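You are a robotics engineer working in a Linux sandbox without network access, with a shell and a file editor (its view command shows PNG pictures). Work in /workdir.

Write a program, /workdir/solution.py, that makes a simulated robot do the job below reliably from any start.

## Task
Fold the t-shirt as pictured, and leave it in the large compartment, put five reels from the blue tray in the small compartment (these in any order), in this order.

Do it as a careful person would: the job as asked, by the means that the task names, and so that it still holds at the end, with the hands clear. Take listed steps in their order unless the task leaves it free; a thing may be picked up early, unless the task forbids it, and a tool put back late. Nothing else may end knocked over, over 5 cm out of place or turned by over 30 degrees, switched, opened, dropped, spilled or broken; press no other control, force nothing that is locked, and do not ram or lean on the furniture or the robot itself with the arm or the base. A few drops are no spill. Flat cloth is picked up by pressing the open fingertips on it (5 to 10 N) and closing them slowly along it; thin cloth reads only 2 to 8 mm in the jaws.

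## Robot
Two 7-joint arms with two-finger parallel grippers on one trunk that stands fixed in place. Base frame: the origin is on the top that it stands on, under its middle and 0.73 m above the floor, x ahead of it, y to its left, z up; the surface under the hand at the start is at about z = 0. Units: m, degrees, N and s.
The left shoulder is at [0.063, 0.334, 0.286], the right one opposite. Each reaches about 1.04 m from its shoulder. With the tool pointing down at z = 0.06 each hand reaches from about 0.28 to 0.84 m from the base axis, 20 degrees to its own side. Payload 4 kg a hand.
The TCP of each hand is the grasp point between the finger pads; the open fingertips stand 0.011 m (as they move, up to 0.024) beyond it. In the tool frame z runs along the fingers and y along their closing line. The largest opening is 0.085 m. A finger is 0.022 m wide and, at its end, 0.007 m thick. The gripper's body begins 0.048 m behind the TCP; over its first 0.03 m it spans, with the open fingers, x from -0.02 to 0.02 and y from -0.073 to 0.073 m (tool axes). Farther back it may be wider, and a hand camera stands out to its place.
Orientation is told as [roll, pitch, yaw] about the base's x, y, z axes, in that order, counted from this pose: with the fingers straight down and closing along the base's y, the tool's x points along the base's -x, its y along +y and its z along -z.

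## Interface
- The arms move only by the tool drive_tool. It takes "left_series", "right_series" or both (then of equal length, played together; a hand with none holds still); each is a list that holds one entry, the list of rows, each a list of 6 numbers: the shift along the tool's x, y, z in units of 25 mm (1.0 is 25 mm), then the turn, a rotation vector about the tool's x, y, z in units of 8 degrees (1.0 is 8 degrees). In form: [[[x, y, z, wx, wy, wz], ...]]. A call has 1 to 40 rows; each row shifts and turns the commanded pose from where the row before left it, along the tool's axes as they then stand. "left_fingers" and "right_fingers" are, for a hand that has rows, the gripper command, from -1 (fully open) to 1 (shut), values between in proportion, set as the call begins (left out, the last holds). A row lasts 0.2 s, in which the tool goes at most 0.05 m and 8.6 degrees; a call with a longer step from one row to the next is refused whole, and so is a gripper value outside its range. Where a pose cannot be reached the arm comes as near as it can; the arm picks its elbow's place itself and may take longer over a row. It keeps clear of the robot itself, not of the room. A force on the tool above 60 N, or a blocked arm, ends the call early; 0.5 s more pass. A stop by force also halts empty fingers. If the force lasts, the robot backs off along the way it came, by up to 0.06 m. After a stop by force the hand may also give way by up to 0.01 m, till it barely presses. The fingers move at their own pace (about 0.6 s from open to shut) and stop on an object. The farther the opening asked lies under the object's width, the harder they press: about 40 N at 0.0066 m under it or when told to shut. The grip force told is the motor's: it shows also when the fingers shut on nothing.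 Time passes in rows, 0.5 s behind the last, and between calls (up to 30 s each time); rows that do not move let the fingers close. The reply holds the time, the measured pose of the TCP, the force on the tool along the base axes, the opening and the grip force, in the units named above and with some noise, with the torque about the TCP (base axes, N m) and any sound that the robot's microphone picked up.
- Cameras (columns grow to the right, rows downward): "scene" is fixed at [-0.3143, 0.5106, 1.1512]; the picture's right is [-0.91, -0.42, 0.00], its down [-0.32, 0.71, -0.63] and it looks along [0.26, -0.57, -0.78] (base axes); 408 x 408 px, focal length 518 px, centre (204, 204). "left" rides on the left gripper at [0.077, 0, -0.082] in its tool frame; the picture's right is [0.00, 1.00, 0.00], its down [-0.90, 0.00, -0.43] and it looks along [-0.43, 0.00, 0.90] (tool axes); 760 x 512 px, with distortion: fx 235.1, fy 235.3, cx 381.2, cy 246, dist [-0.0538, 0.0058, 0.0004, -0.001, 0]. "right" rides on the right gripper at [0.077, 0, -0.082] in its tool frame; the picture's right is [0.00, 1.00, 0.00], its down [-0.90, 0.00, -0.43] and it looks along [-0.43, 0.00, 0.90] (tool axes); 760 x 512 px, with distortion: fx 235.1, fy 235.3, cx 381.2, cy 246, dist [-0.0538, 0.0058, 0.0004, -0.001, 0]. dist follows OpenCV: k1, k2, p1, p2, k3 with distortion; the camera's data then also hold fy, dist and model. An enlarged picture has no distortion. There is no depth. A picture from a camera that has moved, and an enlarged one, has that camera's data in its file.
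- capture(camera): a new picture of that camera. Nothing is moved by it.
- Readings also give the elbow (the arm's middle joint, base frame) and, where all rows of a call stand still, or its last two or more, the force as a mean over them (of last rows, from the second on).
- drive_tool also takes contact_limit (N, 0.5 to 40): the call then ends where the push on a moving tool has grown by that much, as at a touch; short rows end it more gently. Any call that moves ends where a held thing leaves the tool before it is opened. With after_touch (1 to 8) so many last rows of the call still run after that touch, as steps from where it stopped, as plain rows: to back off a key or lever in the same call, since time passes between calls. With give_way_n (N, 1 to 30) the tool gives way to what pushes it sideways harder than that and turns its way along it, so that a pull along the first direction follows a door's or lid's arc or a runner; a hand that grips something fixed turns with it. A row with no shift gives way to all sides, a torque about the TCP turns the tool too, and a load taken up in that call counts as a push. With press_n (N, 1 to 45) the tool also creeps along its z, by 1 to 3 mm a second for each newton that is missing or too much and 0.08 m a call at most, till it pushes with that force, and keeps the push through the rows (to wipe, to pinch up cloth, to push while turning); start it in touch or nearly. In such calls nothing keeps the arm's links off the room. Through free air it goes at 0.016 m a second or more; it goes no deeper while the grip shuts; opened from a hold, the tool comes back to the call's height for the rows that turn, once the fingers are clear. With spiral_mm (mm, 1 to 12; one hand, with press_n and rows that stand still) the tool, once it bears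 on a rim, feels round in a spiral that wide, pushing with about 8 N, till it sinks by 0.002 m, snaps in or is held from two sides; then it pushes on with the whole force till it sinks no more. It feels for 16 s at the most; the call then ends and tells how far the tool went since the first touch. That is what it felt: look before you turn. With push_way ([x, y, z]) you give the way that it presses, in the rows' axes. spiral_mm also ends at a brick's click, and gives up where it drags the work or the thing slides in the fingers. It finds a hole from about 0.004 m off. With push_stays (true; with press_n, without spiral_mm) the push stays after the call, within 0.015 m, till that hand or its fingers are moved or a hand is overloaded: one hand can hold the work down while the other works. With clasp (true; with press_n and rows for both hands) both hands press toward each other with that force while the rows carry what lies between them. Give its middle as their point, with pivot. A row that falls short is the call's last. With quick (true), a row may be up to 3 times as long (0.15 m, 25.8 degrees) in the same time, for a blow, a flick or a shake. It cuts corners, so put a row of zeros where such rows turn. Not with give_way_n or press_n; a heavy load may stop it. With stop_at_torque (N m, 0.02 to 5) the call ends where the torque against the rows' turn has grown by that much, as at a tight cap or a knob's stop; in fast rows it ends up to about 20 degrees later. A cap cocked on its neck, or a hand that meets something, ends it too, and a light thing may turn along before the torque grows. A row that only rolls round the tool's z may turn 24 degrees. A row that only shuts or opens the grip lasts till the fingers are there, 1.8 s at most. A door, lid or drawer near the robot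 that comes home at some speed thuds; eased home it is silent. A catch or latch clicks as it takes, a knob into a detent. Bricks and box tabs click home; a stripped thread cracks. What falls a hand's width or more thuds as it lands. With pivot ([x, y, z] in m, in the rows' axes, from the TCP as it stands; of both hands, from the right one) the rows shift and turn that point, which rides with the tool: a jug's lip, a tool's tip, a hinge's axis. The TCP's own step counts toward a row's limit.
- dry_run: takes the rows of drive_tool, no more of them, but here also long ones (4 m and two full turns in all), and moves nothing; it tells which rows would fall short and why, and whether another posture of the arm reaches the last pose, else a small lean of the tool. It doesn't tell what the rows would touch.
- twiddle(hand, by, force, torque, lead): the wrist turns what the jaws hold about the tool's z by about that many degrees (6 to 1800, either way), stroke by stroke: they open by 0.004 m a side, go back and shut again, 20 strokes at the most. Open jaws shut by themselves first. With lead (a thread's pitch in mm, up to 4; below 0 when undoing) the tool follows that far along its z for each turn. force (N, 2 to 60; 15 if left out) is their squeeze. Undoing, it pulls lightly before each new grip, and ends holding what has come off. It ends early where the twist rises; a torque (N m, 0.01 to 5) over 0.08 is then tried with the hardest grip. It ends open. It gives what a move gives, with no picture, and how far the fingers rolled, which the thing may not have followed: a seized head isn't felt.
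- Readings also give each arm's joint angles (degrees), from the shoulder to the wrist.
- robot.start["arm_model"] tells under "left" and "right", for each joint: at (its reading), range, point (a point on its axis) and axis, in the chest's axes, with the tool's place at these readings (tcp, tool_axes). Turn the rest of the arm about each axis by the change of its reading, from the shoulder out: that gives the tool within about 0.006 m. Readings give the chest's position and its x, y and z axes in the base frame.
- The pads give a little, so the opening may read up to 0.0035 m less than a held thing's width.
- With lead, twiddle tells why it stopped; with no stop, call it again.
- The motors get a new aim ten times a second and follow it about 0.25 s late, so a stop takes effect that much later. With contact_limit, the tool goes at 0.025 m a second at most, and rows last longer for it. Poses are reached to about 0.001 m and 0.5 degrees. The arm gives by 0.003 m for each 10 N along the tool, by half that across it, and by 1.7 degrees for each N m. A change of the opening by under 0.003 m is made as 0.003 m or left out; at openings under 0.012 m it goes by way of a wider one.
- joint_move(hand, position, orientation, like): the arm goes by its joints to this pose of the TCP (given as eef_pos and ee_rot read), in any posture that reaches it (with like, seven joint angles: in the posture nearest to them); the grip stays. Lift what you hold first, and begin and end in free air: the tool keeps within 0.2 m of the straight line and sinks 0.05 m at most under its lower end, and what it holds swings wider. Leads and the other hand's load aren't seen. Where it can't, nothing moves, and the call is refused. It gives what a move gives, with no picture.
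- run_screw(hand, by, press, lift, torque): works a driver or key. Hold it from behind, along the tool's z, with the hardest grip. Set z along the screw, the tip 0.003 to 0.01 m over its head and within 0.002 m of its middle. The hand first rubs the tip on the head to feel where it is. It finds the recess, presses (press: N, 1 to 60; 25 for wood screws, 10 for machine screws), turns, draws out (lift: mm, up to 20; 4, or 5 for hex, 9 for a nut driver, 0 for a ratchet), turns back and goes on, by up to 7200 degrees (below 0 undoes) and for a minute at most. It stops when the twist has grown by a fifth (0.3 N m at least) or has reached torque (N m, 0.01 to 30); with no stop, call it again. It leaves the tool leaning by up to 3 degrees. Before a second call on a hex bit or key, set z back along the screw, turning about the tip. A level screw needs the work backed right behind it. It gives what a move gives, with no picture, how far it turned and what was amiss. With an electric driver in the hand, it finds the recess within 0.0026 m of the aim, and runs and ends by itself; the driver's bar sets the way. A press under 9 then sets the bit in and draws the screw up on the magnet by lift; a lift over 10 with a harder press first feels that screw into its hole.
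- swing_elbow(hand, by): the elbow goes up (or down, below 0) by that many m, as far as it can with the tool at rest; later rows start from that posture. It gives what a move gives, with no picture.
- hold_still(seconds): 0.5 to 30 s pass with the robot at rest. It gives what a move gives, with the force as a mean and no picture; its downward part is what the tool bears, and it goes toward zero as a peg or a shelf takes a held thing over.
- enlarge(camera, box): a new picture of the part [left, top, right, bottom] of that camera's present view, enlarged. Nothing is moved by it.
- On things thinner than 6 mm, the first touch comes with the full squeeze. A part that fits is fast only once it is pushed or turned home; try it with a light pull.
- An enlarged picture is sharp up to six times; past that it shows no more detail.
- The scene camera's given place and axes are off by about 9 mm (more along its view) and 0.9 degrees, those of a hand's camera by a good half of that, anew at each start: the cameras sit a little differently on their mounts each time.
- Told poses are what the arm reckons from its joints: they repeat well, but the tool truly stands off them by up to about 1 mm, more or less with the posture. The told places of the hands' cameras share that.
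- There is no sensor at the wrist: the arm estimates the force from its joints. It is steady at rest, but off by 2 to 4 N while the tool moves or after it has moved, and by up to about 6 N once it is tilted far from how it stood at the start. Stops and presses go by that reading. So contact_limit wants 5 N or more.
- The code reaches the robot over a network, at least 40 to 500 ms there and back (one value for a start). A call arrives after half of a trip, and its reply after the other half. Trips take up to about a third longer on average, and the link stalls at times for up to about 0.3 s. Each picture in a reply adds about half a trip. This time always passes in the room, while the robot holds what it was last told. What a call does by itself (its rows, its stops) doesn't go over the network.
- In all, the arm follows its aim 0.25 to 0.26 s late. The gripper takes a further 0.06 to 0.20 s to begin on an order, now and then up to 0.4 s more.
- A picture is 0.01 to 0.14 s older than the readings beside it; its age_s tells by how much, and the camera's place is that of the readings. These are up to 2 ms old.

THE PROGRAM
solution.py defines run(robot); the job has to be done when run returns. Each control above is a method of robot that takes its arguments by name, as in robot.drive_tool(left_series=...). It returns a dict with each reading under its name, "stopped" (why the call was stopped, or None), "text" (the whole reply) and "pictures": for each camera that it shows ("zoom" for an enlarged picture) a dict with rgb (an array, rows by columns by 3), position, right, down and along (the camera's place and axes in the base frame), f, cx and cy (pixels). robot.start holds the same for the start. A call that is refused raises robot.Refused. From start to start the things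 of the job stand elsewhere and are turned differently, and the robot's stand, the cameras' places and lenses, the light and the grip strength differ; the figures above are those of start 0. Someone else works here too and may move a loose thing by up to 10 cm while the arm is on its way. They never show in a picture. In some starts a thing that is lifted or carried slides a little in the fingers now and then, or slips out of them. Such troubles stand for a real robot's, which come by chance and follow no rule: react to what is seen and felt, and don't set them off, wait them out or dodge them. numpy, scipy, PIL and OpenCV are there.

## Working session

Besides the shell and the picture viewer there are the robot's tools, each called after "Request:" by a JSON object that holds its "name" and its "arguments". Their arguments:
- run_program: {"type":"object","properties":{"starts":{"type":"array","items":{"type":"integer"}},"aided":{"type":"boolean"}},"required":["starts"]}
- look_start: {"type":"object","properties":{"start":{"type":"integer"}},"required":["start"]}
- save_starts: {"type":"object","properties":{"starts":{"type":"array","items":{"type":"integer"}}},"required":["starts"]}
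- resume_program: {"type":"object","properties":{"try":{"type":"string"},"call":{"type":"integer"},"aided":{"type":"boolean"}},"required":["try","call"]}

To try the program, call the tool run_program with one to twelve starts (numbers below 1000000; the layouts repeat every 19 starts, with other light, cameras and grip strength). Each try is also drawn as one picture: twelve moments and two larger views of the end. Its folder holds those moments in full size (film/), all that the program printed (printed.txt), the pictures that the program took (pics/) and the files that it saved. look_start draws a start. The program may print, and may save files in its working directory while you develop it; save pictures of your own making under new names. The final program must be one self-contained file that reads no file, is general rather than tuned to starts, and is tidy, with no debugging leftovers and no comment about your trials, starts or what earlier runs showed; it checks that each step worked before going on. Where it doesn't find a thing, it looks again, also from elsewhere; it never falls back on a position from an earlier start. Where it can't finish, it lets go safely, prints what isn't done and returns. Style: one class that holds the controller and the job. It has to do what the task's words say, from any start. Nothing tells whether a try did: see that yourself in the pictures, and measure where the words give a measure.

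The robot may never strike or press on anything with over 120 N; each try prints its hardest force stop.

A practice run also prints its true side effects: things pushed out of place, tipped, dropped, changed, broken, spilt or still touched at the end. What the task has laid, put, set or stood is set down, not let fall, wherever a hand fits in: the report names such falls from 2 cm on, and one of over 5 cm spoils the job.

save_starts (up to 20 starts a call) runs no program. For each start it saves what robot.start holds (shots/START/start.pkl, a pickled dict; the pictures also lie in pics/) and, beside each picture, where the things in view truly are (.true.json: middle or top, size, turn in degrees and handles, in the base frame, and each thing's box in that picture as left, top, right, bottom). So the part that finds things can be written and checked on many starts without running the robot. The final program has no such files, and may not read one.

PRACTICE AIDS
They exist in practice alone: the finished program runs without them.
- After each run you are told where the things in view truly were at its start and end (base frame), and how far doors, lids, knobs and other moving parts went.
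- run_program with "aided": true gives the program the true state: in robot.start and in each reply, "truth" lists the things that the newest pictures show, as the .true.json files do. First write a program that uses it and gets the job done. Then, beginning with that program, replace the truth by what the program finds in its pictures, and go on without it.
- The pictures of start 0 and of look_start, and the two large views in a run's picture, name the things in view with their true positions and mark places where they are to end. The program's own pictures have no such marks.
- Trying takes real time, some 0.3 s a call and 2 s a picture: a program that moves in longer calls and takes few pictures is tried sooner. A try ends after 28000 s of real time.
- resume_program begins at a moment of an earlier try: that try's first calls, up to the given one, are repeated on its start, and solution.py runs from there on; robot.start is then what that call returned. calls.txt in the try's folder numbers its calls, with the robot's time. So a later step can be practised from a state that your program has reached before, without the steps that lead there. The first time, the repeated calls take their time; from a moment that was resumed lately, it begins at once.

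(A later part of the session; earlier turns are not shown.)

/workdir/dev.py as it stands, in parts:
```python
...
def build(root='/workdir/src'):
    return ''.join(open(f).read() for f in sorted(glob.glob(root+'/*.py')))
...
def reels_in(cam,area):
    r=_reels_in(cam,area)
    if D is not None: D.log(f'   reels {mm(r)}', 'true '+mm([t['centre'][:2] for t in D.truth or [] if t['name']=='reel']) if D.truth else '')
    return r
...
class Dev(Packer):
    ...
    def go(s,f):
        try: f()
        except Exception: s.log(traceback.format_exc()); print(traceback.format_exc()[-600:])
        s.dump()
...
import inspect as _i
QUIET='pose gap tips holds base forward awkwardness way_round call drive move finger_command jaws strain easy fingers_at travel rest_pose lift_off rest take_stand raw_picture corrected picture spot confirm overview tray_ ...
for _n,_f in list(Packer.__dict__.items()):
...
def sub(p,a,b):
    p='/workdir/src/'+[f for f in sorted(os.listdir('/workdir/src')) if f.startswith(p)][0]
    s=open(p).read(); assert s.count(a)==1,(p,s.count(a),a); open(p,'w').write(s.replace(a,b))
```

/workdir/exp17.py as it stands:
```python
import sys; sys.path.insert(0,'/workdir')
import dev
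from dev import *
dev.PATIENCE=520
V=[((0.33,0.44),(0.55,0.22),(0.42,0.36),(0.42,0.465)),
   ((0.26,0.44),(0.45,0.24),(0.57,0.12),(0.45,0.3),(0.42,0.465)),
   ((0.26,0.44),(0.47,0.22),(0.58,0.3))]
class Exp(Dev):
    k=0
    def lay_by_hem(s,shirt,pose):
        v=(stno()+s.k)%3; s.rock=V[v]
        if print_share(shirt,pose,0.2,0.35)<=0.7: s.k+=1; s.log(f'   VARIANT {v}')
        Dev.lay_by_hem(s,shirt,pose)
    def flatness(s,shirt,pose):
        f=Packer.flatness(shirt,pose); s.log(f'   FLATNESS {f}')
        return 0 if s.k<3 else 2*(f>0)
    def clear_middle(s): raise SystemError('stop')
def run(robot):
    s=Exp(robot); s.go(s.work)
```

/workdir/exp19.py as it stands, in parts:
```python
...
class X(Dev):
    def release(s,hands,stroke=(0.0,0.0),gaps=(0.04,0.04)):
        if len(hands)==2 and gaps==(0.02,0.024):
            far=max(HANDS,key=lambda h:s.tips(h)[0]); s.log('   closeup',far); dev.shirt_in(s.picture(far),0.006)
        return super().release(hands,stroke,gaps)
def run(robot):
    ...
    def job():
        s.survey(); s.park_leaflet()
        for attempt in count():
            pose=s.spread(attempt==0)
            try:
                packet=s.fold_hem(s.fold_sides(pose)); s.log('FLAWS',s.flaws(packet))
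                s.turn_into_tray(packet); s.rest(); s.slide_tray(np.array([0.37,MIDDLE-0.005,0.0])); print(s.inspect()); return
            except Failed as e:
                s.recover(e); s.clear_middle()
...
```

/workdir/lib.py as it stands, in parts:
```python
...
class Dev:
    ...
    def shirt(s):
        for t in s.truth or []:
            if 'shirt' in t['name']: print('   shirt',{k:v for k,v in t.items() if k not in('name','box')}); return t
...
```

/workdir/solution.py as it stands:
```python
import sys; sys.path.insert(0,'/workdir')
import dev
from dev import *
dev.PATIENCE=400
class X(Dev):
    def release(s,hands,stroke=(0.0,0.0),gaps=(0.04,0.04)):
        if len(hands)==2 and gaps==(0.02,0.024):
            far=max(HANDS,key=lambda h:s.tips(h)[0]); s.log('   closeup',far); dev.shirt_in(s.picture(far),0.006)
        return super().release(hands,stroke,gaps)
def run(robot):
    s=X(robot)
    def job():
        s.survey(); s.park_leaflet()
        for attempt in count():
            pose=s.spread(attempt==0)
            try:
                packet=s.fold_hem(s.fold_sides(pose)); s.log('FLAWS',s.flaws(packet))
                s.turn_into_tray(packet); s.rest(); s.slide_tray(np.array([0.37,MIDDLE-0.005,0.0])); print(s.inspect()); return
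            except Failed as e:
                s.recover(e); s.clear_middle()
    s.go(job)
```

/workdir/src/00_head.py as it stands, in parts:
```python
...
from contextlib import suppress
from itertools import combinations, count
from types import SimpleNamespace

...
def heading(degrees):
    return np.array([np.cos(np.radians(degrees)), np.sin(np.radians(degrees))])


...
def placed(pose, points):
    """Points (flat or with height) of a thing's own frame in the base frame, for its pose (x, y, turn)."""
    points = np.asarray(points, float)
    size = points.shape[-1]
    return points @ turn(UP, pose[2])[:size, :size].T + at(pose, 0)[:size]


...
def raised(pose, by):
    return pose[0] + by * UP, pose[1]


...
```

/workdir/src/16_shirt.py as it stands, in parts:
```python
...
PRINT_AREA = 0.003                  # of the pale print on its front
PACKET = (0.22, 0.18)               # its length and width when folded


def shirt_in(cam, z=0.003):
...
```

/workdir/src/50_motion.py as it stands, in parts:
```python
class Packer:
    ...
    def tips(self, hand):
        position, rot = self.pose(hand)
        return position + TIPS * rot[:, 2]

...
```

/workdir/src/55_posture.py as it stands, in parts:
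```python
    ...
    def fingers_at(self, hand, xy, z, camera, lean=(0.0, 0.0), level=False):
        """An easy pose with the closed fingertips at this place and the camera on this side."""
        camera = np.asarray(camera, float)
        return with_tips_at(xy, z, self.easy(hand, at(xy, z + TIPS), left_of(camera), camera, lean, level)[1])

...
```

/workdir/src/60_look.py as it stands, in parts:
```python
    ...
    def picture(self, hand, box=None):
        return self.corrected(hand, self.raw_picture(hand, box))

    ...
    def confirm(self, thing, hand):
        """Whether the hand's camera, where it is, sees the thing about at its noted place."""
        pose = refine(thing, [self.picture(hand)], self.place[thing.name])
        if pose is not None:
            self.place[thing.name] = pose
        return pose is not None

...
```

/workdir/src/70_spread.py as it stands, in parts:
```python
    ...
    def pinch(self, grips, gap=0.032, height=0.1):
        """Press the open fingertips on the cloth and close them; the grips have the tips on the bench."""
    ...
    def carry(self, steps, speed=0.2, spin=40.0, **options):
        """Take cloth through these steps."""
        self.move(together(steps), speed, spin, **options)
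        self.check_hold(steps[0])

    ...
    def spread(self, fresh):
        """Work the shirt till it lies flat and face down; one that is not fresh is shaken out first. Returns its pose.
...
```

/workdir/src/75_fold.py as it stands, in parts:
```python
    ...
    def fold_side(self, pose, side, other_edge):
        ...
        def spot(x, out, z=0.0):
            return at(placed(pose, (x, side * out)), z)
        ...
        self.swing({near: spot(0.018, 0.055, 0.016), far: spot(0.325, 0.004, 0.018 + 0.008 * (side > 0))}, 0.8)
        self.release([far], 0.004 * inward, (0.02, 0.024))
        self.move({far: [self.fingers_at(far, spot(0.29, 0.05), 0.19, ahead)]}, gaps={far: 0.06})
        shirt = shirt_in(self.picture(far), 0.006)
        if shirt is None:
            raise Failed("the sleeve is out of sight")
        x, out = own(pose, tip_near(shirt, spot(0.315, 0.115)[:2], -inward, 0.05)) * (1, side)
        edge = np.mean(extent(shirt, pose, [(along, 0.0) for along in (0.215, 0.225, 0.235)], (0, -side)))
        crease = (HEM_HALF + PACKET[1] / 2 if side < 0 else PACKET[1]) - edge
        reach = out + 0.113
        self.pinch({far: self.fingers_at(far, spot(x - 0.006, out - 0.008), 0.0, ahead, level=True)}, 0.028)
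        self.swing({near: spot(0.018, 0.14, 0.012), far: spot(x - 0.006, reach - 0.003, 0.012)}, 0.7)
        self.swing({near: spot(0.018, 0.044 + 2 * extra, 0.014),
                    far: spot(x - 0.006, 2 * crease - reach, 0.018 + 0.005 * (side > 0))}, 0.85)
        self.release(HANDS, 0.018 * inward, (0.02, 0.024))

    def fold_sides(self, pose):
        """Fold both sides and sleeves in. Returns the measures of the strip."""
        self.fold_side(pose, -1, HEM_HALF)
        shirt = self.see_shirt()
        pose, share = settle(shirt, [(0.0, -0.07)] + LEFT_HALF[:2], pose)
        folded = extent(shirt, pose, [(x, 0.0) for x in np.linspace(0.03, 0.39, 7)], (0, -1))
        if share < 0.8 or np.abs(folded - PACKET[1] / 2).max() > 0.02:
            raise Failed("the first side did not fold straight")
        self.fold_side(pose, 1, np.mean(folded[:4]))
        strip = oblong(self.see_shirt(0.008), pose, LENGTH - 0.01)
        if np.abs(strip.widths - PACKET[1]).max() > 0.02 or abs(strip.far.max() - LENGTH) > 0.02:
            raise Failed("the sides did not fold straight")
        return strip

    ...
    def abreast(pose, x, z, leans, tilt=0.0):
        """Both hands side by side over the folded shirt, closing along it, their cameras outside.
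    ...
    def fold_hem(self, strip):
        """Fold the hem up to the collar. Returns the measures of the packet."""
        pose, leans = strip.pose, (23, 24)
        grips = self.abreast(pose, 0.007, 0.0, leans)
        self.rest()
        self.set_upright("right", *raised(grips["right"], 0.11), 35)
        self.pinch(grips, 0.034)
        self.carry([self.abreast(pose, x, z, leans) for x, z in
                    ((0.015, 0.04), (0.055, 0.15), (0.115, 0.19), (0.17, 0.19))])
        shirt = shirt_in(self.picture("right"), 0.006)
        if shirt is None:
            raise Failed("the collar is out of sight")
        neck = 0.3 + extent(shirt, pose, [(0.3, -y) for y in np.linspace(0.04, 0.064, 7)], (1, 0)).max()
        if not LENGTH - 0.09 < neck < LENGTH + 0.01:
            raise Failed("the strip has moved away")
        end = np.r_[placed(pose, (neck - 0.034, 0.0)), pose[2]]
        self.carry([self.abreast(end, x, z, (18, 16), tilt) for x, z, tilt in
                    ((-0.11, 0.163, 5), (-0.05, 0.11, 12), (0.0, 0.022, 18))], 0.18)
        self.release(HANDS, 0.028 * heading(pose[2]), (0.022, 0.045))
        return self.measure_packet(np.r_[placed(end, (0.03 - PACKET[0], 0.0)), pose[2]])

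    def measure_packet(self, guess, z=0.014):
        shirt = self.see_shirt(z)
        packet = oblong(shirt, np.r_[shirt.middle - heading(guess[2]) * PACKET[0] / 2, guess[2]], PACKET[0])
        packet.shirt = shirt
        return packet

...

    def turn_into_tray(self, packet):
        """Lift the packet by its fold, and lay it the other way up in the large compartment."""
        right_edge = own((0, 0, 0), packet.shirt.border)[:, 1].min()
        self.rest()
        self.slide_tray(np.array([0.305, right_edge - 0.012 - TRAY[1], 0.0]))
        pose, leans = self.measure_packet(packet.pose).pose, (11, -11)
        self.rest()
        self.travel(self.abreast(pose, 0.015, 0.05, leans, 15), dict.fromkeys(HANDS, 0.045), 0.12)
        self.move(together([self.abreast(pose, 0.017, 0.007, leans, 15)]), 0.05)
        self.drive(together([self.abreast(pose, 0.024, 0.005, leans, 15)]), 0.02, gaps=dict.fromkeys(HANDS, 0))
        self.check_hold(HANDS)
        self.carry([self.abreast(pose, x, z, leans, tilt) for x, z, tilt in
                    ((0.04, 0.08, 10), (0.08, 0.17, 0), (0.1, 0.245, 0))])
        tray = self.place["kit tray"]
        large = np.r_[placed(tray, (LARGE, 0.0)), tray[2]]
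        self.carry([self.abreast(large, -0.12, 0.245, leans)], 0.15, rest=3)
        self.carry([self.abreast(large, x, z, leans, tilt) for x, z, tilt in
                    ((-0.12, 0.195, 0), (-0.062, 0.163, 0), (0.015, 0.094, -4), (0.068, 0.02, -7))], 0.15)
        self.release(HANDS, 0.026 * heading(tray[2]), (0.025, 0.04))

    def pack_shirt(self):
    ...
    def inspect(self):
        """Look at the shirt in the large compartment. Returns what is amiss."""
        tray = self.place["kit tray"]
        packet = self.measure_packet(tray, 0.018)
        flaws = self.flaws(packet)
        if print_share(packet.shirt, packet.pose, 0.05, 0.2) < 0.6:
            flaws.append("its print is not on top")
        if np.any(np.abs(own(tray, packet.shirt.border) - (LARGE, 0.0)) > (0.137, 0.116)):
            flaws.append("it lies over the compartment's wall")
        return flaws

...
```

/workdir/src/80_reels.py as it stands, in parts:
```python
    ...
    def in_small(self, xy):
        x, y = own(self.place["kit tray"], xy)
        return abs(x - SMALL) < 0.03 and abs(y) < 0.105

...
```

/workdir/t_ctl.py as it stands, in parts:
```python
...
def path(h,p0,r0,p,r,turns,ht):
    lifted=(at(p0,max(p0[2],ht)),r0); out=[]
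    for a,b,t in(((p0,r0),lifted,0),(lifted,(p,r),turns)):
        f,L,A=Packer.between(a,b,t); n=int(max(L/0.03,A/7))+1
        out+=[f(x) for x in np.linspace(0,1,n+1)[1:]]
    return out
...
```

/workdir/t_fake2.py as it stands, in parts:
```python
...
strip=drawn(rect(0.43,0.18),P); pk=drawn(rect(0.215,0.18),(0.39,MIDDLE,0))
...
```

```bash
cd /workdir; cat src/10_view.py src/12_mount.py src/14_find.py; cat t_fake2.py | head -60; cat summ.py
```

```text
# ---------------------------------------------------------------- pictures

def chroma(rgb, blur):
    """Log red/green and log blue/green: nearly the same in light and in shade."""
    log = np.log(cv2.GaussianBlur(rgb.astype(np.float32), (0, 0), blur) + 4)
    return np.dstack([log[..., 0] - log[..., 1], log[..., 2] - log[..., 1]])


def disc(radius):
    return cv2.getStructuringElement(cv2.MORPH_ELLIPSE, (2 * int(radius) + 1,) * 2)


def opened(mask, radius):
    return cv2.morphologyEx(mask.astype(np.uint8), cv2.MORPH_OPEN, disc(radius)) > 0


def closed(mask, radius):
    return cv2.morphologyEx(mask.astype(np.uint8), cv2.MORPH_CLOSE, disc(radius)) > 0


def largest(mask):
    count, labels, stats, _ = cv2.connectedComponentsWithStats(mask.astype(np.uint8))
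    return labels == 1 + np.argmax(stats[1:, cv2.CC_STAT_AREA]) if count > 1 else mask.astype(bool)


def free_of_gripper(cam):
    """The part of a hand camera's picture that its own gripper leaves free."""
    rows, columns = np.mgrid[:cam["rgb"].shape[0], :cam["rgb"].shape[1]]
    x, y = (columns - cam["cx"]) / cam["f"], (rows - cam["cy"]) / cam["f"]
    brightest = cv2.GaussianBlur(cam["rgb"].max(-1), (0, 0), 1.5)
    gripper = (y > 0.13 + 0.55 * np.maximum(np.abs(x) - 0.6, 0)) & (brightest < 0.5 * np.median(brightest))
    return cv2.dilate(gripper.astype(np.uint8), disc(0.035 * cam["f"])) == 0


def lookup(cam, image, points, order=0):
    """An image's values at points of the room; nan where the camera does not see them."""
    pixels = project(cam, points)
    image = np.where(cam["free"], image, np.nan).astype(np.float32)
    return ndimage.map_coordinates(image, [pixels[..., 1], pixels[..., 0]], order=order, cval=np.nan)


def top_view(cam, area, z, res=0.001):
    """A picture redrawn as seen from straight above, on the level plane at height z."""
    x, y = np.meshgrid(np.arange(area[1], area[0], -res), np.arange(area[3], area[2], -res), indexing="ij")
    pixels = project(cam, np.dstack([x, y, np.full_like(x, z)])).astype(np.float32)
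    rgb = cv2.remap(cam["rgb"], pixels, None, cv2.INTER_CUBIC, borderMode=cv2.BORDER_REPLICATE)
    return SimpleNamespace(
        rgb=rgb, res=res, corner=np.array([area[1], area[3]]), xy=np.dstack([x, y]),
        seen=cv2.remap(cam["free"].astype(np.uint8), pixels, None, cv2.INTER_NEAREST) > 0,
        light=cv2.GaussianBlur(rgb.astype(np.float32).mean(-1), (0, 0), 1.0),
        tint=chroma(rgb, 1.2) - cam.get("wood", 0.0))


def sample(view, image, xy):
    """The values of one of a top view's images at flat points."""
    cells = np.moveaxis((view.corner - np.asarray(xy, float)) / view.res, -1, 0)
    return ndimage.map_coordinates(image.astype(np.float32), cells, order=1)


def wood_colour(cam):
    """The bench's chroma as this camera sees it."""
    view = top_view(cam, (0.05, 0.6, -0.75, 0.35), 0.0, 0.004)
    colours = view.tint[view.seen & (view.light > 50)]
    return np.median(colours[colours[:, 1] < np.percentile(colours[:, 1], 40)], axis=0)


def remounted(cam, offset):
    """A camera's data with its mount shifted (m) and turned (rad) along its own axes."""
    axes = np.column_stack([cam["right"], cam["down"], cam["along"]])
    right, down, along = (axes @ Rotation.from_rotvec(offset[3:]).as_matrix()).T
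    return dict(cam, position=cam["position"] + axes @ offset[:3], right=right, down=down, along=along)


def mount_offsets(pictures):
    """How the hand cameras truly sit: the offsets that let the sight lines of like spots meet."""
    sift, spots = cv2.SIFT_create(2500, contrastThreshold=0.02, enable_precise_upscale=True), []
    for hand, cam in pictures:
        gray = cv2.cvtColor(cam["rgb"], cv2.COLOR_RGB2GRAY)
        points, looks = sift.detectAndCompute(gray, cam["free"].astype(np.uint8))
        axes = np.column_stack([cam["right"], cam["down"], cam["along"]])
        lines = rays(cam, [point.pt for point in points]) @ axes
        spots.append((lines / np.linalg.norm(lines, axis=1, keepdims=True), looks))
    pairs = []
    for i, j in zip(*np.triu_indices(len(pictures), 1)):
        found = cv2.BFMatcher().knnMatch(spots[i][1], spots[j][1], k=2)
        index = np.array([(a.queryIdx, a.trainIdx) for a, b in found if a.distance < 0.75 * b.distance])
        if len(index) >= 8:
            pairs.append((i, j, spots[i][0][index[:, 0]], spots[j][0][index[:, 1]]))
    usual = np.tile([0.004] * 3 + [0.007] * 3, 2)

    def misses(offsets):
        cams = [remounted(cam, offsets.reshape(2, 6)[HANDS.index(hand)]) for hand, cam in pictures]
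        angles = [np.zeros(0)]
        for i, j, a, b in pairs:
            a, b = (d @ np.array([cams[k][axis] for axis in ("right", "down", "along")]) for k, d in ((i, a), (j, b)))
            span = cams[j]["position"] - cams[i]["position"]
            n, m = np.cross(span, a), np.cross(span, b)
            angles.append(np.sum(n * b, axis=1) / np.sqrt(np.sum(n * n + m * m, axis=1) + 1e-9))
        return np.concatenate(angles)

    offsets = np.zeros(12)
    for gate in (0.05, 0.015, 0.006, 0.004):
        good = np.abs(misses(offsets)) < gate
        offsets = least_squares(lambda o: np.r_[misses(o)[good] * 2 / gate, 0.5 * o / usual], offsets,
                                loss="soft_l1", x_scale=usual).x
    return dict(zip(HANDS, offsets.reshape(2, 6)))


# ---------------------------------------------------------------- finding the rigid things
# A thing's model lies in its own frame (x ahead, y to the left). Its spots are points of a known
# colour. Its edges are its borders with the bench: the way inward, the line that shows from
# within, and the line that shows from without.

def on_panel(y, up):
    """A point on the leaflet's sloping face; its own frame begins in the middle of its foot."""
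    return np.array([up * np.sin(np.radians(PANEL_LEAN)), y, up * np.cos(np.radians(PANEL_LEAN))])


LEAFLET = SimpleNamespace(
    name="leaflet",
    spots={"bench": [(-0.015, y, 0) for y in np.linspace(-0.2, 0.2, 7)] + [(0.005, y, 0) for y in (-0.23, 0.23) * 3],
           "pale": [on_panel(y, up) for y in np.linspace(-0.195, 0.195, 7) for up in (0.015, 0.1)],
           "pink": [on_panel(y, up) for y in (-0.138, 0.0, 0.138) for up in (0.2, 0.22)]},
    edges=[((1, 0, 0), *[[(0, -0.205, 0), (0, 0.205, 0)]] * 2)]
    + [((0, -s, 0), [on_panel(s * PANEL_HALF, 0.005), on_panel(s * PANEL_HALF, 0.2)],
        [(0.005, s * PANEL_HALF, 0), (0.18, s * PANEL_HALF, 0)]) for s in (-1, 1)])

KIT_TRAY = SimpleNamespace(
    name="kit tray",
    spots={kind: [(a * (TRAY[0] + out), b * (TRAY[1] + out), z) for a in (-1, -0.5, 0, 0.5, 1) for b in (-1, 0, 1)
                  if 1 in (abs(a), abs(b))] for kind, out, z in (("bench", 0.02, 0.005), ("pale", -0.01, 0.015))},
    edges=[((-s, 0, 0), *[[(s * TRAY[0], y, z) for y in (-0.1, 0.1)] for z in (TRAY[2], 0)]) for s in (-1, 1)]
    + [((0, -s, 0), *[[(x, s * TRAY[1], z) for x in (-0.16, 0.16)] for z in (TRAY[2], 0)]) for s in (-1, 1)])


def paleness(cam):
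    """About 0 on the wooden and on the green bench, 0.2 on white, grey and cream."""
    red, blue = np.moveaxis(cam["tint"], -1, 0)
    return np.minimum(np.minimum(blue, 0.2), np.maximum(2.0 * (red + 0.31), 0.0))


def search(thing, cams):
    """The pose on the bench at which a thing's spots fit best, and how well (1 at best)."""
    x, y = np.meshgrid(np.arange(0.05, 0.56, 0.015), np.arange(-1.05, 0.25, 0.015))
    shifts = np.stack([x, y, 0 * x], -1).reshape(-1, 1, 3)
    turns = np.arange(-42, 43, 6)
    score = np.zeros((len(turns), len(shifts)))
    for kind, spots in thing.spots.items():
        total, count = 0.0, 0.0
        for cam in cams:
            pale, red = paleness(cam) > 0.08, cam["tint"][..., 0] > 0.03
            match = {"bench": ~pale, "pale": pale & ~red, "pink": pale & red}[kind]
            values = lookup(cam, match, np.array([placed((0, 0, a), spots) + shifts for a in turns]))
            total, count = total + np.nansum(values, -1), count + np.isfinite(values).sum(-1)
        score += total / (count + 0.1 * len(spots)) / len(thing.spots)
    i, j = np.unravel_index(np.argmax(score), score.shape)
    return np.r_[shifts[j, 0, :2], turns[i]], score[i, j]


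def edge_sightings(thing, cam, pose, reach):
    """Sight lines to the thing's borders in a picture, each with the model's point and tangent."""
    steps, image = np.arange(-reach - 0.004, reach + 0.0041, 0.001), paleness(cam)
    for inward, within, without in thing.edges:
        way = turn(UP, pose[2]) @ inward
        start, end = np.array(within if (cam["position"] - placed(pose, within[0])) @ way > 0 else without)
        points = np.linspace(start, end, int(np.linalg.norm(end - start) / 0.008))
        values = lookup(cam, image, placed(pose, points)[:, None] + steps[:, None] * way, 1)
        rises = values[:, 8:] + values[:, 6:-2] - values[:, 2:-6] - values[:, :-8]
        for point, rise in zip(points, rises):
            if np.isfinite(rise).all() and rise.max() > 0.1:
                peak = np.maximum(rise - 0.7 * rise.max(), 0) * (np.abs(np.arange(len(rise)) - rise.argmax()) < 6)
                spot = placed(pose, point) + way * (peak @ steps[4:-4] / peak.sum())
                yield cam["position"], unit(spot - cam["position"]), point, unit(end - start)


def refine(thing, cams, pose):
    """The pose nearby that lays a thing's edges on those in the pictures; None if they aren't there."""
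    for reach in (0.024, 0.012, 0.006):
        sightings = [s for cam in cams for s in edge_sightings(thing, cam, pose, reach)]
        if len(sightings) < 12:
            return None
        eye, line, point, tangent = map(np.array, zip(*sightings))

        def misses(p):
            normal = np.cross(line, tangent @ turn(UP, p[2]).T)
            return np.sum((placed(p, point) - eye) * normal, 1) / np.linalg.norm(normal, axis=1)
        pose = least_squares(lambda p, guess: np.r_[misses(p), (p - guess) * [0.02, 0.02, 1e-4]], pose, args=(pose,),
                             loss="cauchy", f_scale=reach / 5, x_scale=[1, 1, 300]).x
    across = np.abs(tangent[np.abs(misses(pose)) < 0.003, 1]) > 0.7
    return pose if min(across.sum(), (~across).sum()) >= 6 and len(across) >= 20 else None


def reels_in(cam, area):
    """The middles of the reels that stand upright in the area: red discs with a pale rim."""
    view = top_view(cam, area, REEL_TOP)
    red = np.clip(view.tint[..., 0] - 1.2 * np.maximum(view.tint[..., 1] - 0.25, 0), 0, 0.6)
    light = np.log(view.light + 4)
    rows, columns = np.mgrid[-18:19, -18:19]
    radius, angle = np.hypot(rows, columns), np.degrees(np.arctan2(rows, columns)) % 360

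    def ring(image, inner, outer, part=True):
        kernel = ((radius >= inner) & (radius < outer) & part).astype(np.float32)
        return cv2.filter2D(image.astype(np.float32), -1, kernel / kernel.sum())
    face = ring(red, 4, 12)
    rims = np.array([face - ring(red, 14, 17, part) + ring(light, 14, 16.5, part) - ring(light, 5, 12)
                     for part in (angle // 60 == k for k in range(6))])
    score = rims.mean(0)
    peaks = ((score == cv2.dilate(score, disc(20))) & (score > 0.35) & (rims.min(0) > 0.18) & (face > 0.3)
             & (ring(view.seen, 0, 17) > 0.9))
    return list(view.xy[peaks])

from fake import *
rect=lambda l,w:[(0,w/2),(l,w/2),(l,-w/2),(0,-w/2)]
P=np.array([0.162,MIDDLE,0.0])
def case(tag,g,*shirts):
    f,s=make(0); s.home=dict(s.place); script(*shirts); s.go(lambda:g(s)); report(s,tag)
heap=drawn([(0.1*np.cos(a),0.11*np.sin(a)) for a in np.arange(0,6.28,0.5)],(0.19,-0.16,0))
ropeL=drawn(rect(0.3,0.1),(0.49,0.0,90)); ropeR=drawn(rect(0.46,0.1),(0.49,-0.55,90))
case('shake',lambda s:s.shake_out(s.first_hold(heap)),ropeL,ropeR)
ropeL2=drawn(rect(0.47,0.1),(0.49,-0.1,90))
case('shake1',lambda s:s.shake_out(s.first_hold(heap)),ropeL2)
f2=drawn(WHOLE,(0.6,-0.15,170))
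case('sleeves',lambda s:s.lay_by_sleeves(f2,[np.array([0.58,0.09]),np.array([0.28,-0.27])]),f2)
for p in((0.26,-0.145,-3),(0.46,-0.3,48),(0.45,-0.01,-44),(0.44,-0.32,62),(0.44,0.02,-64)):
    f1=drawn(rect(0.1,0.32),p); case(f'hem {p}',lambda s:(s.overview(),s.lay_by_hem(f1,np.array(p)),s.see_shirt()),f1)
flat=drawn(WHOLE,P)
a=drawn(LEFT_HALF+[(0.42,-0.09),(0,-0.09)],P)
b=drawn([(0,0.09),(0.27,0.06),(0.32,0.105),(0.36,0.06),(0.43,0.06),(0.43,-0.09),(0,-0.09)],P)
strip=drawn(rect(0.43,0.18),P); pk=drawn(rect(0.215,0.18),(0.39,MIDDLE,0))
case('sides',lambda s:s.fold_sides(P),drawn(LEFT_HALF+[(0.42,-0.06),(0.36,-0.06),(0.32,-0.105),(0.27,-0.06),(0,-0.09)],P),a,b,strip)
def fh(s):
    p=s.fold_hem(oblong(strip,P,0.425)); print(s.flaws(p)); s.turn_into_tray(p); s.rest(); s.slide_tray(np.array([0.37, MIDDLE - 0.005, 0.0])); script(drawn(rect(0.215,0.18),(0.3,MIDDLE,0))); print(s.inspect()); s.log('> clear'); s.clear_middle()
case('fold hem',fh,strip,pk)
case('spread',lambda s:print(s.spread(True)),flat)
case('faceup',lambda s:s.shake_out(s.first_hold(flat,*s.where_to_hold(flat,True))),ropeR)
import sys,glob,re
# one line per start: the chain of steps
for R in sorted(glob.glob('/workdir/runs/'+sys.argv[1])):
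    out=[]; L=open(R+'/log.txt').read().split('\n')
    for l in L:
        m=re.match(r'>+ (\w+) @(\d+) (\d+)s',l)
        if m and m[1] in 'shake_out lay_by_sleeves lay_by_hem fold_sides fold_hem turn_into_tray inspect pack_reels return_tray return_leaflet look_for shift'.split(): out.append(f"{m[1].replace('_','')[:7]}@{m[2]}")
        if m and m[1]=='draw_out': out.append('d')
        m=re.match(r'<+ (\w+) FAILED @(\d+) (.*)',l)
        if m and not (out and out[-1].startswith('!') and f'@{m[2]}' in out[-1]): out.append(f"!{m[1]}@{m[2]}({' '.join(m[3].split()[1:4])})")
    print(R.split('/')[-1][4:],re.findall(r'#\d+ (\d+s/\d+)','\n'.join(L))[-1],' '.join(out))
```

```bash
cd /workdir; python summ.py '026_*' | cut -c1-400; ls runs | cut -c1-3 | uniq -c | tr '\n' ' '
```

```text
start43 804s/5112 shakeou@47 d d shakeou@75 d shakeou@92 d laybysl@106 laybyhe@116 foldsid@127 !fold_sides@163(sides did not) shakeou@170 d d shakeou@198 d shakeou@216 d shakeou@234 d laybyhe@248 foldsid@260 !fold_sides@296(sides did not) !spread@297(shirt would not) returnl@298 lookfor@321 lookfor@331 lookfor@340 lookfor@349 !slide_leaflet@356(leaflet is not)
start44 686s/3498 shakeou@48 d d laybyhe@73 foldsid@84 !fold_side@93(corner of the) shakeou@102 d shakeou@120 d laybyhe@135 foldsid@146 foldhem@178 turnint@191 inspect@225 packree@229 returnt@294 returnl@305
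start45 738s/5610 shakeou@48 d shakeou@66 d d shakeou@94 d d shakeou@122 d d shakeou@150 d shakeou@168 d shakeou@185 d d d laybyhe@221 shakeou@236 d d shakeou@263 d !spread@273(shirt would not) returnl@276 lookfor@289 lookfor@295 lookfor@301 lookfor@307 !slide_leaflet@311(leaflet is not)
start46 776s/5778 shakeou@48 d shakeou@66 d d shakeou@94 d shakeou@111 d shakeou@129 d d shakeou@157 d shakeou@175 d d shakeou@203 d shakeou@220 d shakeou@238 d shakeou@256 d shakeou@273 d !spread@283(shirt would not) returnl@286 lookfor@310 lookfor@317 lookfor@323 lookfor@329 !slide_leaflet@333(leaflet is not)
start47 847s/4728 shakeou@48 d laybysl@63 laybyhe@73 foldsid@84 !fold_sides@102(first side did) shakeou@109 d laybysl@124 laybyhe@134 foldsid@145 !fold_side@168(left hand has) shakeou@178 d laybysl@193 laybyhe@203 foldsid@214 foldhem@250 turnint@264 inspect@298 packree@302 returnt@367 returnl@378
start48 760s/4906 shakeou@48 d laybysl@63 laybyhe@73 foldsid@84 foldhem@120 turnint@135 inspect@169 d shakeou@202 d d shakeou@228 d laybysl@241 laybyhe@251 foldsid@262 !fold_sides@298(sides did not) !spread@299(shirt would not) returnt@300 returnl@303 lookfor@326 lookfor@333 lookfor@339 lookfor@345 !slide_leaflet@349(leaflet is not)
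start49 766s/4723 shakeou@48 d laybysl@63 laybyhe@73 foldsid@84 !fold_sides@102(first side did) shakeou@109 d laybysl@124 laybyhe@134 foldsid@145 !fold_sides@181(sides did not) shakeou@188 d d laybysl@213 laybyhe@223 foldsid@234 !fold_sides@270(sides did not) !spread@271(shirt would not) returnl@272 lookfor@295 lookfor@302 lookfor@308 lookfor@314 !slide_leaflet@318(leaflet is not)
start50 756s/6049 shakeou@48 d shakeou@66 d d d shakeou@105 d laybysl@119 shakeou@132 d shakeou@150 d shakeou@167 d shakeou@184 d shakeou@201 d shakeou@218 d shakeou@235 d shakeou@252 d shakeou@269 d !spread@279(shirt would not) returnl@282 lookfor@306 lookfor@313 lookfor@319 lookfor@325 !slide_leaflet@329(leaflet is not)
start51 762s/5374 shakeou@48 d shakeou@66 d shakeou@83 d shakeou@100 d d shakeou@128 d shakeou@145 d d d d shakeou@195 d d d shakeou@234 d laybysl@253 laybyhe@263 !spread@271(shirt would not) returnl@274 lookfor@297 lookfor@304 lookfor@310 lookfor@316 !slide_leaflet@320(leaflet is not)
start52 783s/5705 shakeou@48 d d shakeou@76 d laybysl@91 laybyhe@101 shakeou@116 d d shakeou@143 d d laybysl@168 laybyhe@178 shakeou@193 d d shakeou@220 d shakeou@237 d d d !spread@269(shirt would not) returnl@272 lookfor@296 lookfor@303 lookfor@309 lookfor@315 !slide_leaflet@319(leaflet is not)
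start53 755s/5806 shakeou@48 d laybysl@63 laybyhe@73 foldsid@84 !fold_sides@120(sides did not) shakeou@127 d !set_upright@134(was refused: it) shakeou@142 d d shakeou@169 d shakeou@187 d d shakeou@215 d shakeou@233 d d laybyhe@258 !spread@266(shirt would not) returnl@269 lookfor@292 lookfor@302 lookfor@311 lookfor@320 !slide_leaflet@327(leaflet is not)
start54 515s/2346 shakeou@47 d d laybyhe@72 foldsid@83 foldhem@119 turnint@133 inspect@167 packree@171 returnt@236 returnl@247
      1 002       1 003       1 004       4 005       1 006       4 007       8 008       1 009       1 010       1 011       1 012       1 013       1 014       1 015       1 016      12 017       4 018       2 019       4 020       1 021       1 022      12 023       1 024      12 025      12 026      12 027 
```

```bash
cd /workdir; python - <<'E'
from dev import sub
sub('75','''        crease = (HEM_HALF + PACKET[1] / 2 if side < 0 else PACKET[1]) - edge
        reach = out + 0.113
''','''        crease = (HEM_HALF + SHOULDERS / 2 if side < 0 else SHOULDERS) - edge
        reach = out + 0.113
''')
sub('75','far: spot(x - 0.006, 2 * crease - reach, 0.018 + 0.005 * (side > 0))}, 0.85)','far: spot(x - 0.006, 2 * crease - reach + 0.024, 0.018 + 0.005 * (side > 0))}, 0.85)')
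sub('16','''PACKET = (0.22, 0.18)               # its length and width when folded
''','''PACKET = (0.22, 0.18)               # its length and width when folded
SHOULDERS = 0.17                    # the width to fold them to; they spread when the packet is turned over
''')
sub('75','if share < 0.8 or np.abs(folded - PACKET[1] / 2).max() > 0.02:','if share < 0.8 or np.abs(folded - SHOULDERS / 2).max() > 0.021:')
sub('75','if np.abs(strip.widths - PACKET[1]).max() > 0.02 or','if np.abs(strip.widths - (SHOULDERS + PACKET[1]) / 2).max() > 0.022 or')
sub('75','''        self.carry([self.abreast(end, x, z, (18, 16), tilt) for x, z, tilt in
                    ((-0.11, 0.163, 5), (-0.05, 0.11, 12), (0.0, 0.022, 18))], 0.18)
''','''        self.carry([self.abreast(end, x, z, leans, tilt) for x, z, leans, tilt in
                    ((-0.11, 0.163, (18, 12), 5), (-0.05, 0.11, (14, 2), 12), (0.0, 0.022, (11, -7), 18))], 0.18)
''')
sub('75','''        tray = self.place["kit tray"]
        large = np.r_[placed(tray, (LARGE, 0.0)), tray[2]]
        self.carry([self.abreast(large, -0.12, 0.245, leans)], 0.15, rest=3)
        self.carry([self.abreast(large, x, z, leans, tilt) for x, z, tilt in
                    ((-0.12, 0.195, 0), (-0.062, 0.163, 0), (0.015, 0.094, -4), (0.068, 0.02, -7))], 0.15)
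        self.release(HANDS, 0.026 * heading(tray[2]), (0.025, 0.04))
''','''        self.carry([self.abreast(self.large(), -0.12, 0.245, leans)], 0.15)
        if not self.confirm(KIT_TRAY, "right"):
            self.spot(KIT_TRAY, [self.picture(hand) for hand in HANDS])
        large = self.large()
        self.carry([self.abreast(large, -0.12, 0.245, leans)], 0.15, rest=1)
        self.carry([self.abreast(large, x, z, leans, tilt) for x, z, tilt in
                    ((-0.12, 0.195, 0), (-0.062, 0.163, 0), (0.015, 0.094, -4), (0.068, 0.02, -7))], 0.15)
        self.release(HANDS, 0.026 * heading(large[2]), (0.025, 0.04))
''')
sub('75','''    def turn_into_tray(self, packet):''','''    def large(self):
        """The pose of the large compartment."""
        tray = self.place["kit tray"]
        return np.r_[placed(tray, (LARGE, 0.0)), tray[2]]

    def turn_into_tray(self, packet):''')
sub('75','''        tray = self.place["kit tray"]
        packet = self.measure_packet(tray, 0.018)''','''        packet = self.measure_packet(self.large(), 0.02)''')
sub('75','np.abs(own(tray, packet.shirt.border) - (LARGE, 0.0)) >','np.abs(own(self.large(), packet.shirt.border)) >')
sub('75','right_edge = own((0, 0, 0), packet.shirt.border)[:, 1].min()','right_edge = packet.shirt.border[:, 1].min()')
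# tidy: no shadowing of count
sub('00','from itertools import combinations, count\n','from itertools import combinations\n')
sub('75','''        for attempt in count():
            pose = self.spread(attempt == 0)
''','''        fresh = True
        while True:
            pose, fresh = self.spread(fresh), False
''')
E
sed -i "s/ arc in_small/ arc large in_small/" dev.py
python t_fake2.py 2>&1 | tail -30; python -c "
import dev
s=dev.build(); print(len(s.split('\n')), max(len(l) for l in s.split('\n')), [l for l in s.split('\n') if len(l)>120])"; python -m pyflakes --version
```

```text
sleeves
  7s
  >> pinch @2 7s {left:([nan,nan,0.011],<( |     r=f(s,*a,**k) |   File "built", line 1108, in lay_by_sleeves
  >> pinch @2 7s {left:([nan,nan,0.011],<( |     r=f(s,*a,**k) |   File "built", line 999, in pinch
  >> pinch @2 7s {left:([nan,nan,0.011],<( |   File "built", line 999, in pinch |   File "built", line 755, in travel
  >> pinch @2 7s {left:([nan,nan,0.011],<( |   File "built", line 755, in travel |   File "built", line 631, in way_round
  >> pinch @2 7s {left:([nan,nan,0.011],<( |   File "built", line 631, in way_round | ValueError: cannot convert float NaN to integer
hem (0.26, -0.145, -3) 33s
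hem (0.46, -0.3, 48) 34s
hem (0.45, -0.01, -44) 34s
hem (0.44, -0.32, 62) 34s
hem (0.44, 0.02, -64)
  34s
  >> pinch @5 13s {left:([0.575,0.074,0.02 | #9 24s/1 r [370,-295,204] [0,0,-90] F[0,0,0] g3.0 q[-12,9,-21,117,4,53 |    !! ['NEAR 0.095']
sides 67s
[]
['its print is not on top']
fold hem
  132s
  >>> set_upright @26 44s right [0.450,-0. | #35 63s/1 r [224,-441,269] [0,-11,90] F[0,0,0] g3.0 q[0,-10,39,122,-1, |    !! ['SHORT left q7=-166']
  >>> set_upright @26 44s right [0.450,-0. | #37 64s/1 r [224,-441,269] [0,-11,90] F[0,0,0] g3.0 q[0,-10,39,122,-1, |    !! ['SHORT left q7=-166']
  >>> set_upright @26 44s right [0.450,-0. | #38 67s/1 r [415,-441,44] [7,-11,89] F[0,0,0] g3.0 q[-1,42,32,110,-36, |    !! ['SHORT left q7=-166']
  >>> set_upright @52 85s right [0.450,-0. | #54 91s/2 l [375,-150,390] [0,5,0] F[0,0,0] g85.0 q[44,50,-60,23,42,11 |    !! ['SHORT left q6=118']
  > clear_middle @55 91s  | #57 98s/2 l [375,-150,390] [0,5,0] F[0,0,0] g85.0 q[44,51,-63,22,45,11 |    !! ['SHORT left q6=118']
[ 0.16215454 -0.149997   -0.00176615]
spread 10s
faceup
  35s
  >> lay_between @12 27s 0.456 | #13 33s/1 r [560,-378,40] [0,0,-90] F[0,0,0] g3.0 q[-29,52,-41,93,42,5 |    !! ['SHORT right q2=-17']
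1570 123 ['        return {hand: self.fingers_at(hand, (x, MIDDLE + s * half), z, (0, -s), (lean, 0.0)) for hand, s in SIDE.items()}', '        high = {hand: [raised(self.pose(hand), 0.025 - self.tips(hand)[2])] for hand in hands if self.tips(hand)[2] > 0.04}', '        self.pinch({near: self.fingers_at(near, spot(0.018, 0.152), 0.0, ahead, (-0.28 if side < 0 else -0.15, 0), True),', '            loose = [reel for reel in reels_in(self.picture("left"), (0.0, 0.63, -0.45, 0.39)) if not self.in_small(reel)]']
python3.13: No module named pyflakes
```

```bash
cd /workdir; python - <<'E'
from dev import sub
sub('70','''        return {hand: self.fingers_at(hand, (x, MIDDLE + s * half), z, (0, -s), (lean, 0.0)) for hand, s in SIDE.items()}''',
'''        return {hand: self.fingers_at(hand, (x, MIDDLE + s * half), z, (0, -s), (lean, 0.0))
                for hand, s in SIDE.items()}''')
sub('70','''        high = {hand: [raised(self.pose(hand), 0.025 - self.tips(hand)[2])] for hand in hands if self.tips(hand)[2] > 0.04}''',
'''        high = {hand: [raised(self.pose(hand), 0.025 - self.tips(hand)[2])]
                for hand in hands if self.tips(hand)[2] > 0.04}''')
sub('75','''        self.pinch({near: self.fingers_at(near, spot(0.018, 0.152), 0.0, ahead, (-0.28 if side < 0 else -0.15, 0), True),''',
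'''        lean = (-0.28 if side < 0 else -0.15, 0.0)
        self.pinch({near: self.fingers_at(near, spot(0.018, 0.152), 0.0, ahead, lean, level=True),''')
sub('80','''            loose = [reel for reel in reels_in(self.picture("left"), (0.0, 0.63, -0.45, 0.39)) if not self.in_small(reel)]''',
'''            seen = reels_in(self.picture("left"), (0.0, 0.63, -0.45, 0.39))
            loose = [reel for reel in seen if not self.in_small(reel)]''')
E
cat > exp20.py <<'E'
import sys; sys.path.insert(0,'/workdir')
import dev
from dev import *
dev.PATIENCE=800
def run(robot):
    s=Dev(robot)
    s.go(s.work)
E
cp exp20.py solution.py; python t_fake2.py 2>&1 | grep -c Error; cat t_fake3.py | head -20; python t_fake3.py 2>&1 | tail -8 | cut -c1-200; cp -r src old/src_028
```

```text
2
from fake import *
import exp17
def case(tag,g,*shirts):
    f,s=make(0); s.home=dict(s.place); script(*shirts); s.go(lambda:g(s)); report(s,tag)
for v in exp17.V:
  for p in((0.26,-0.145,-3),(0.16,-0.15,3)):
    f1=drawn(WHOLE,p); Packer.rock=v; case(f'hem {p}',lambda s:(s.overview(),s.lay_by_hem(f1,np.array(p)),s.see_shirt()),f1)
for st in range(19):
    f=Fake(st); s=Dev(f); dev.mount_offsets=lambda p:1/0
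    try: s.survey()
    except ZeroDivisionError: pass
    s.rest(); report(s,st)
  > survey @0 0s  | #1 2s/0 r [330,-520,330] [0,0,0] F[0,0,0] g85.1 q[41,12,92,100,-12,80, |    !! ['SHORT right q3=93']
14 15s
15 18s
16 18s
17 18s
18
  18s
  > survey @0 0s  | #1 2s/0 r [330,-520,330] [0,0,0] F[0,0,0] g85.2 q[86,-48,63,100,43,101 |    !! ['SHORT right q2=-48']
```

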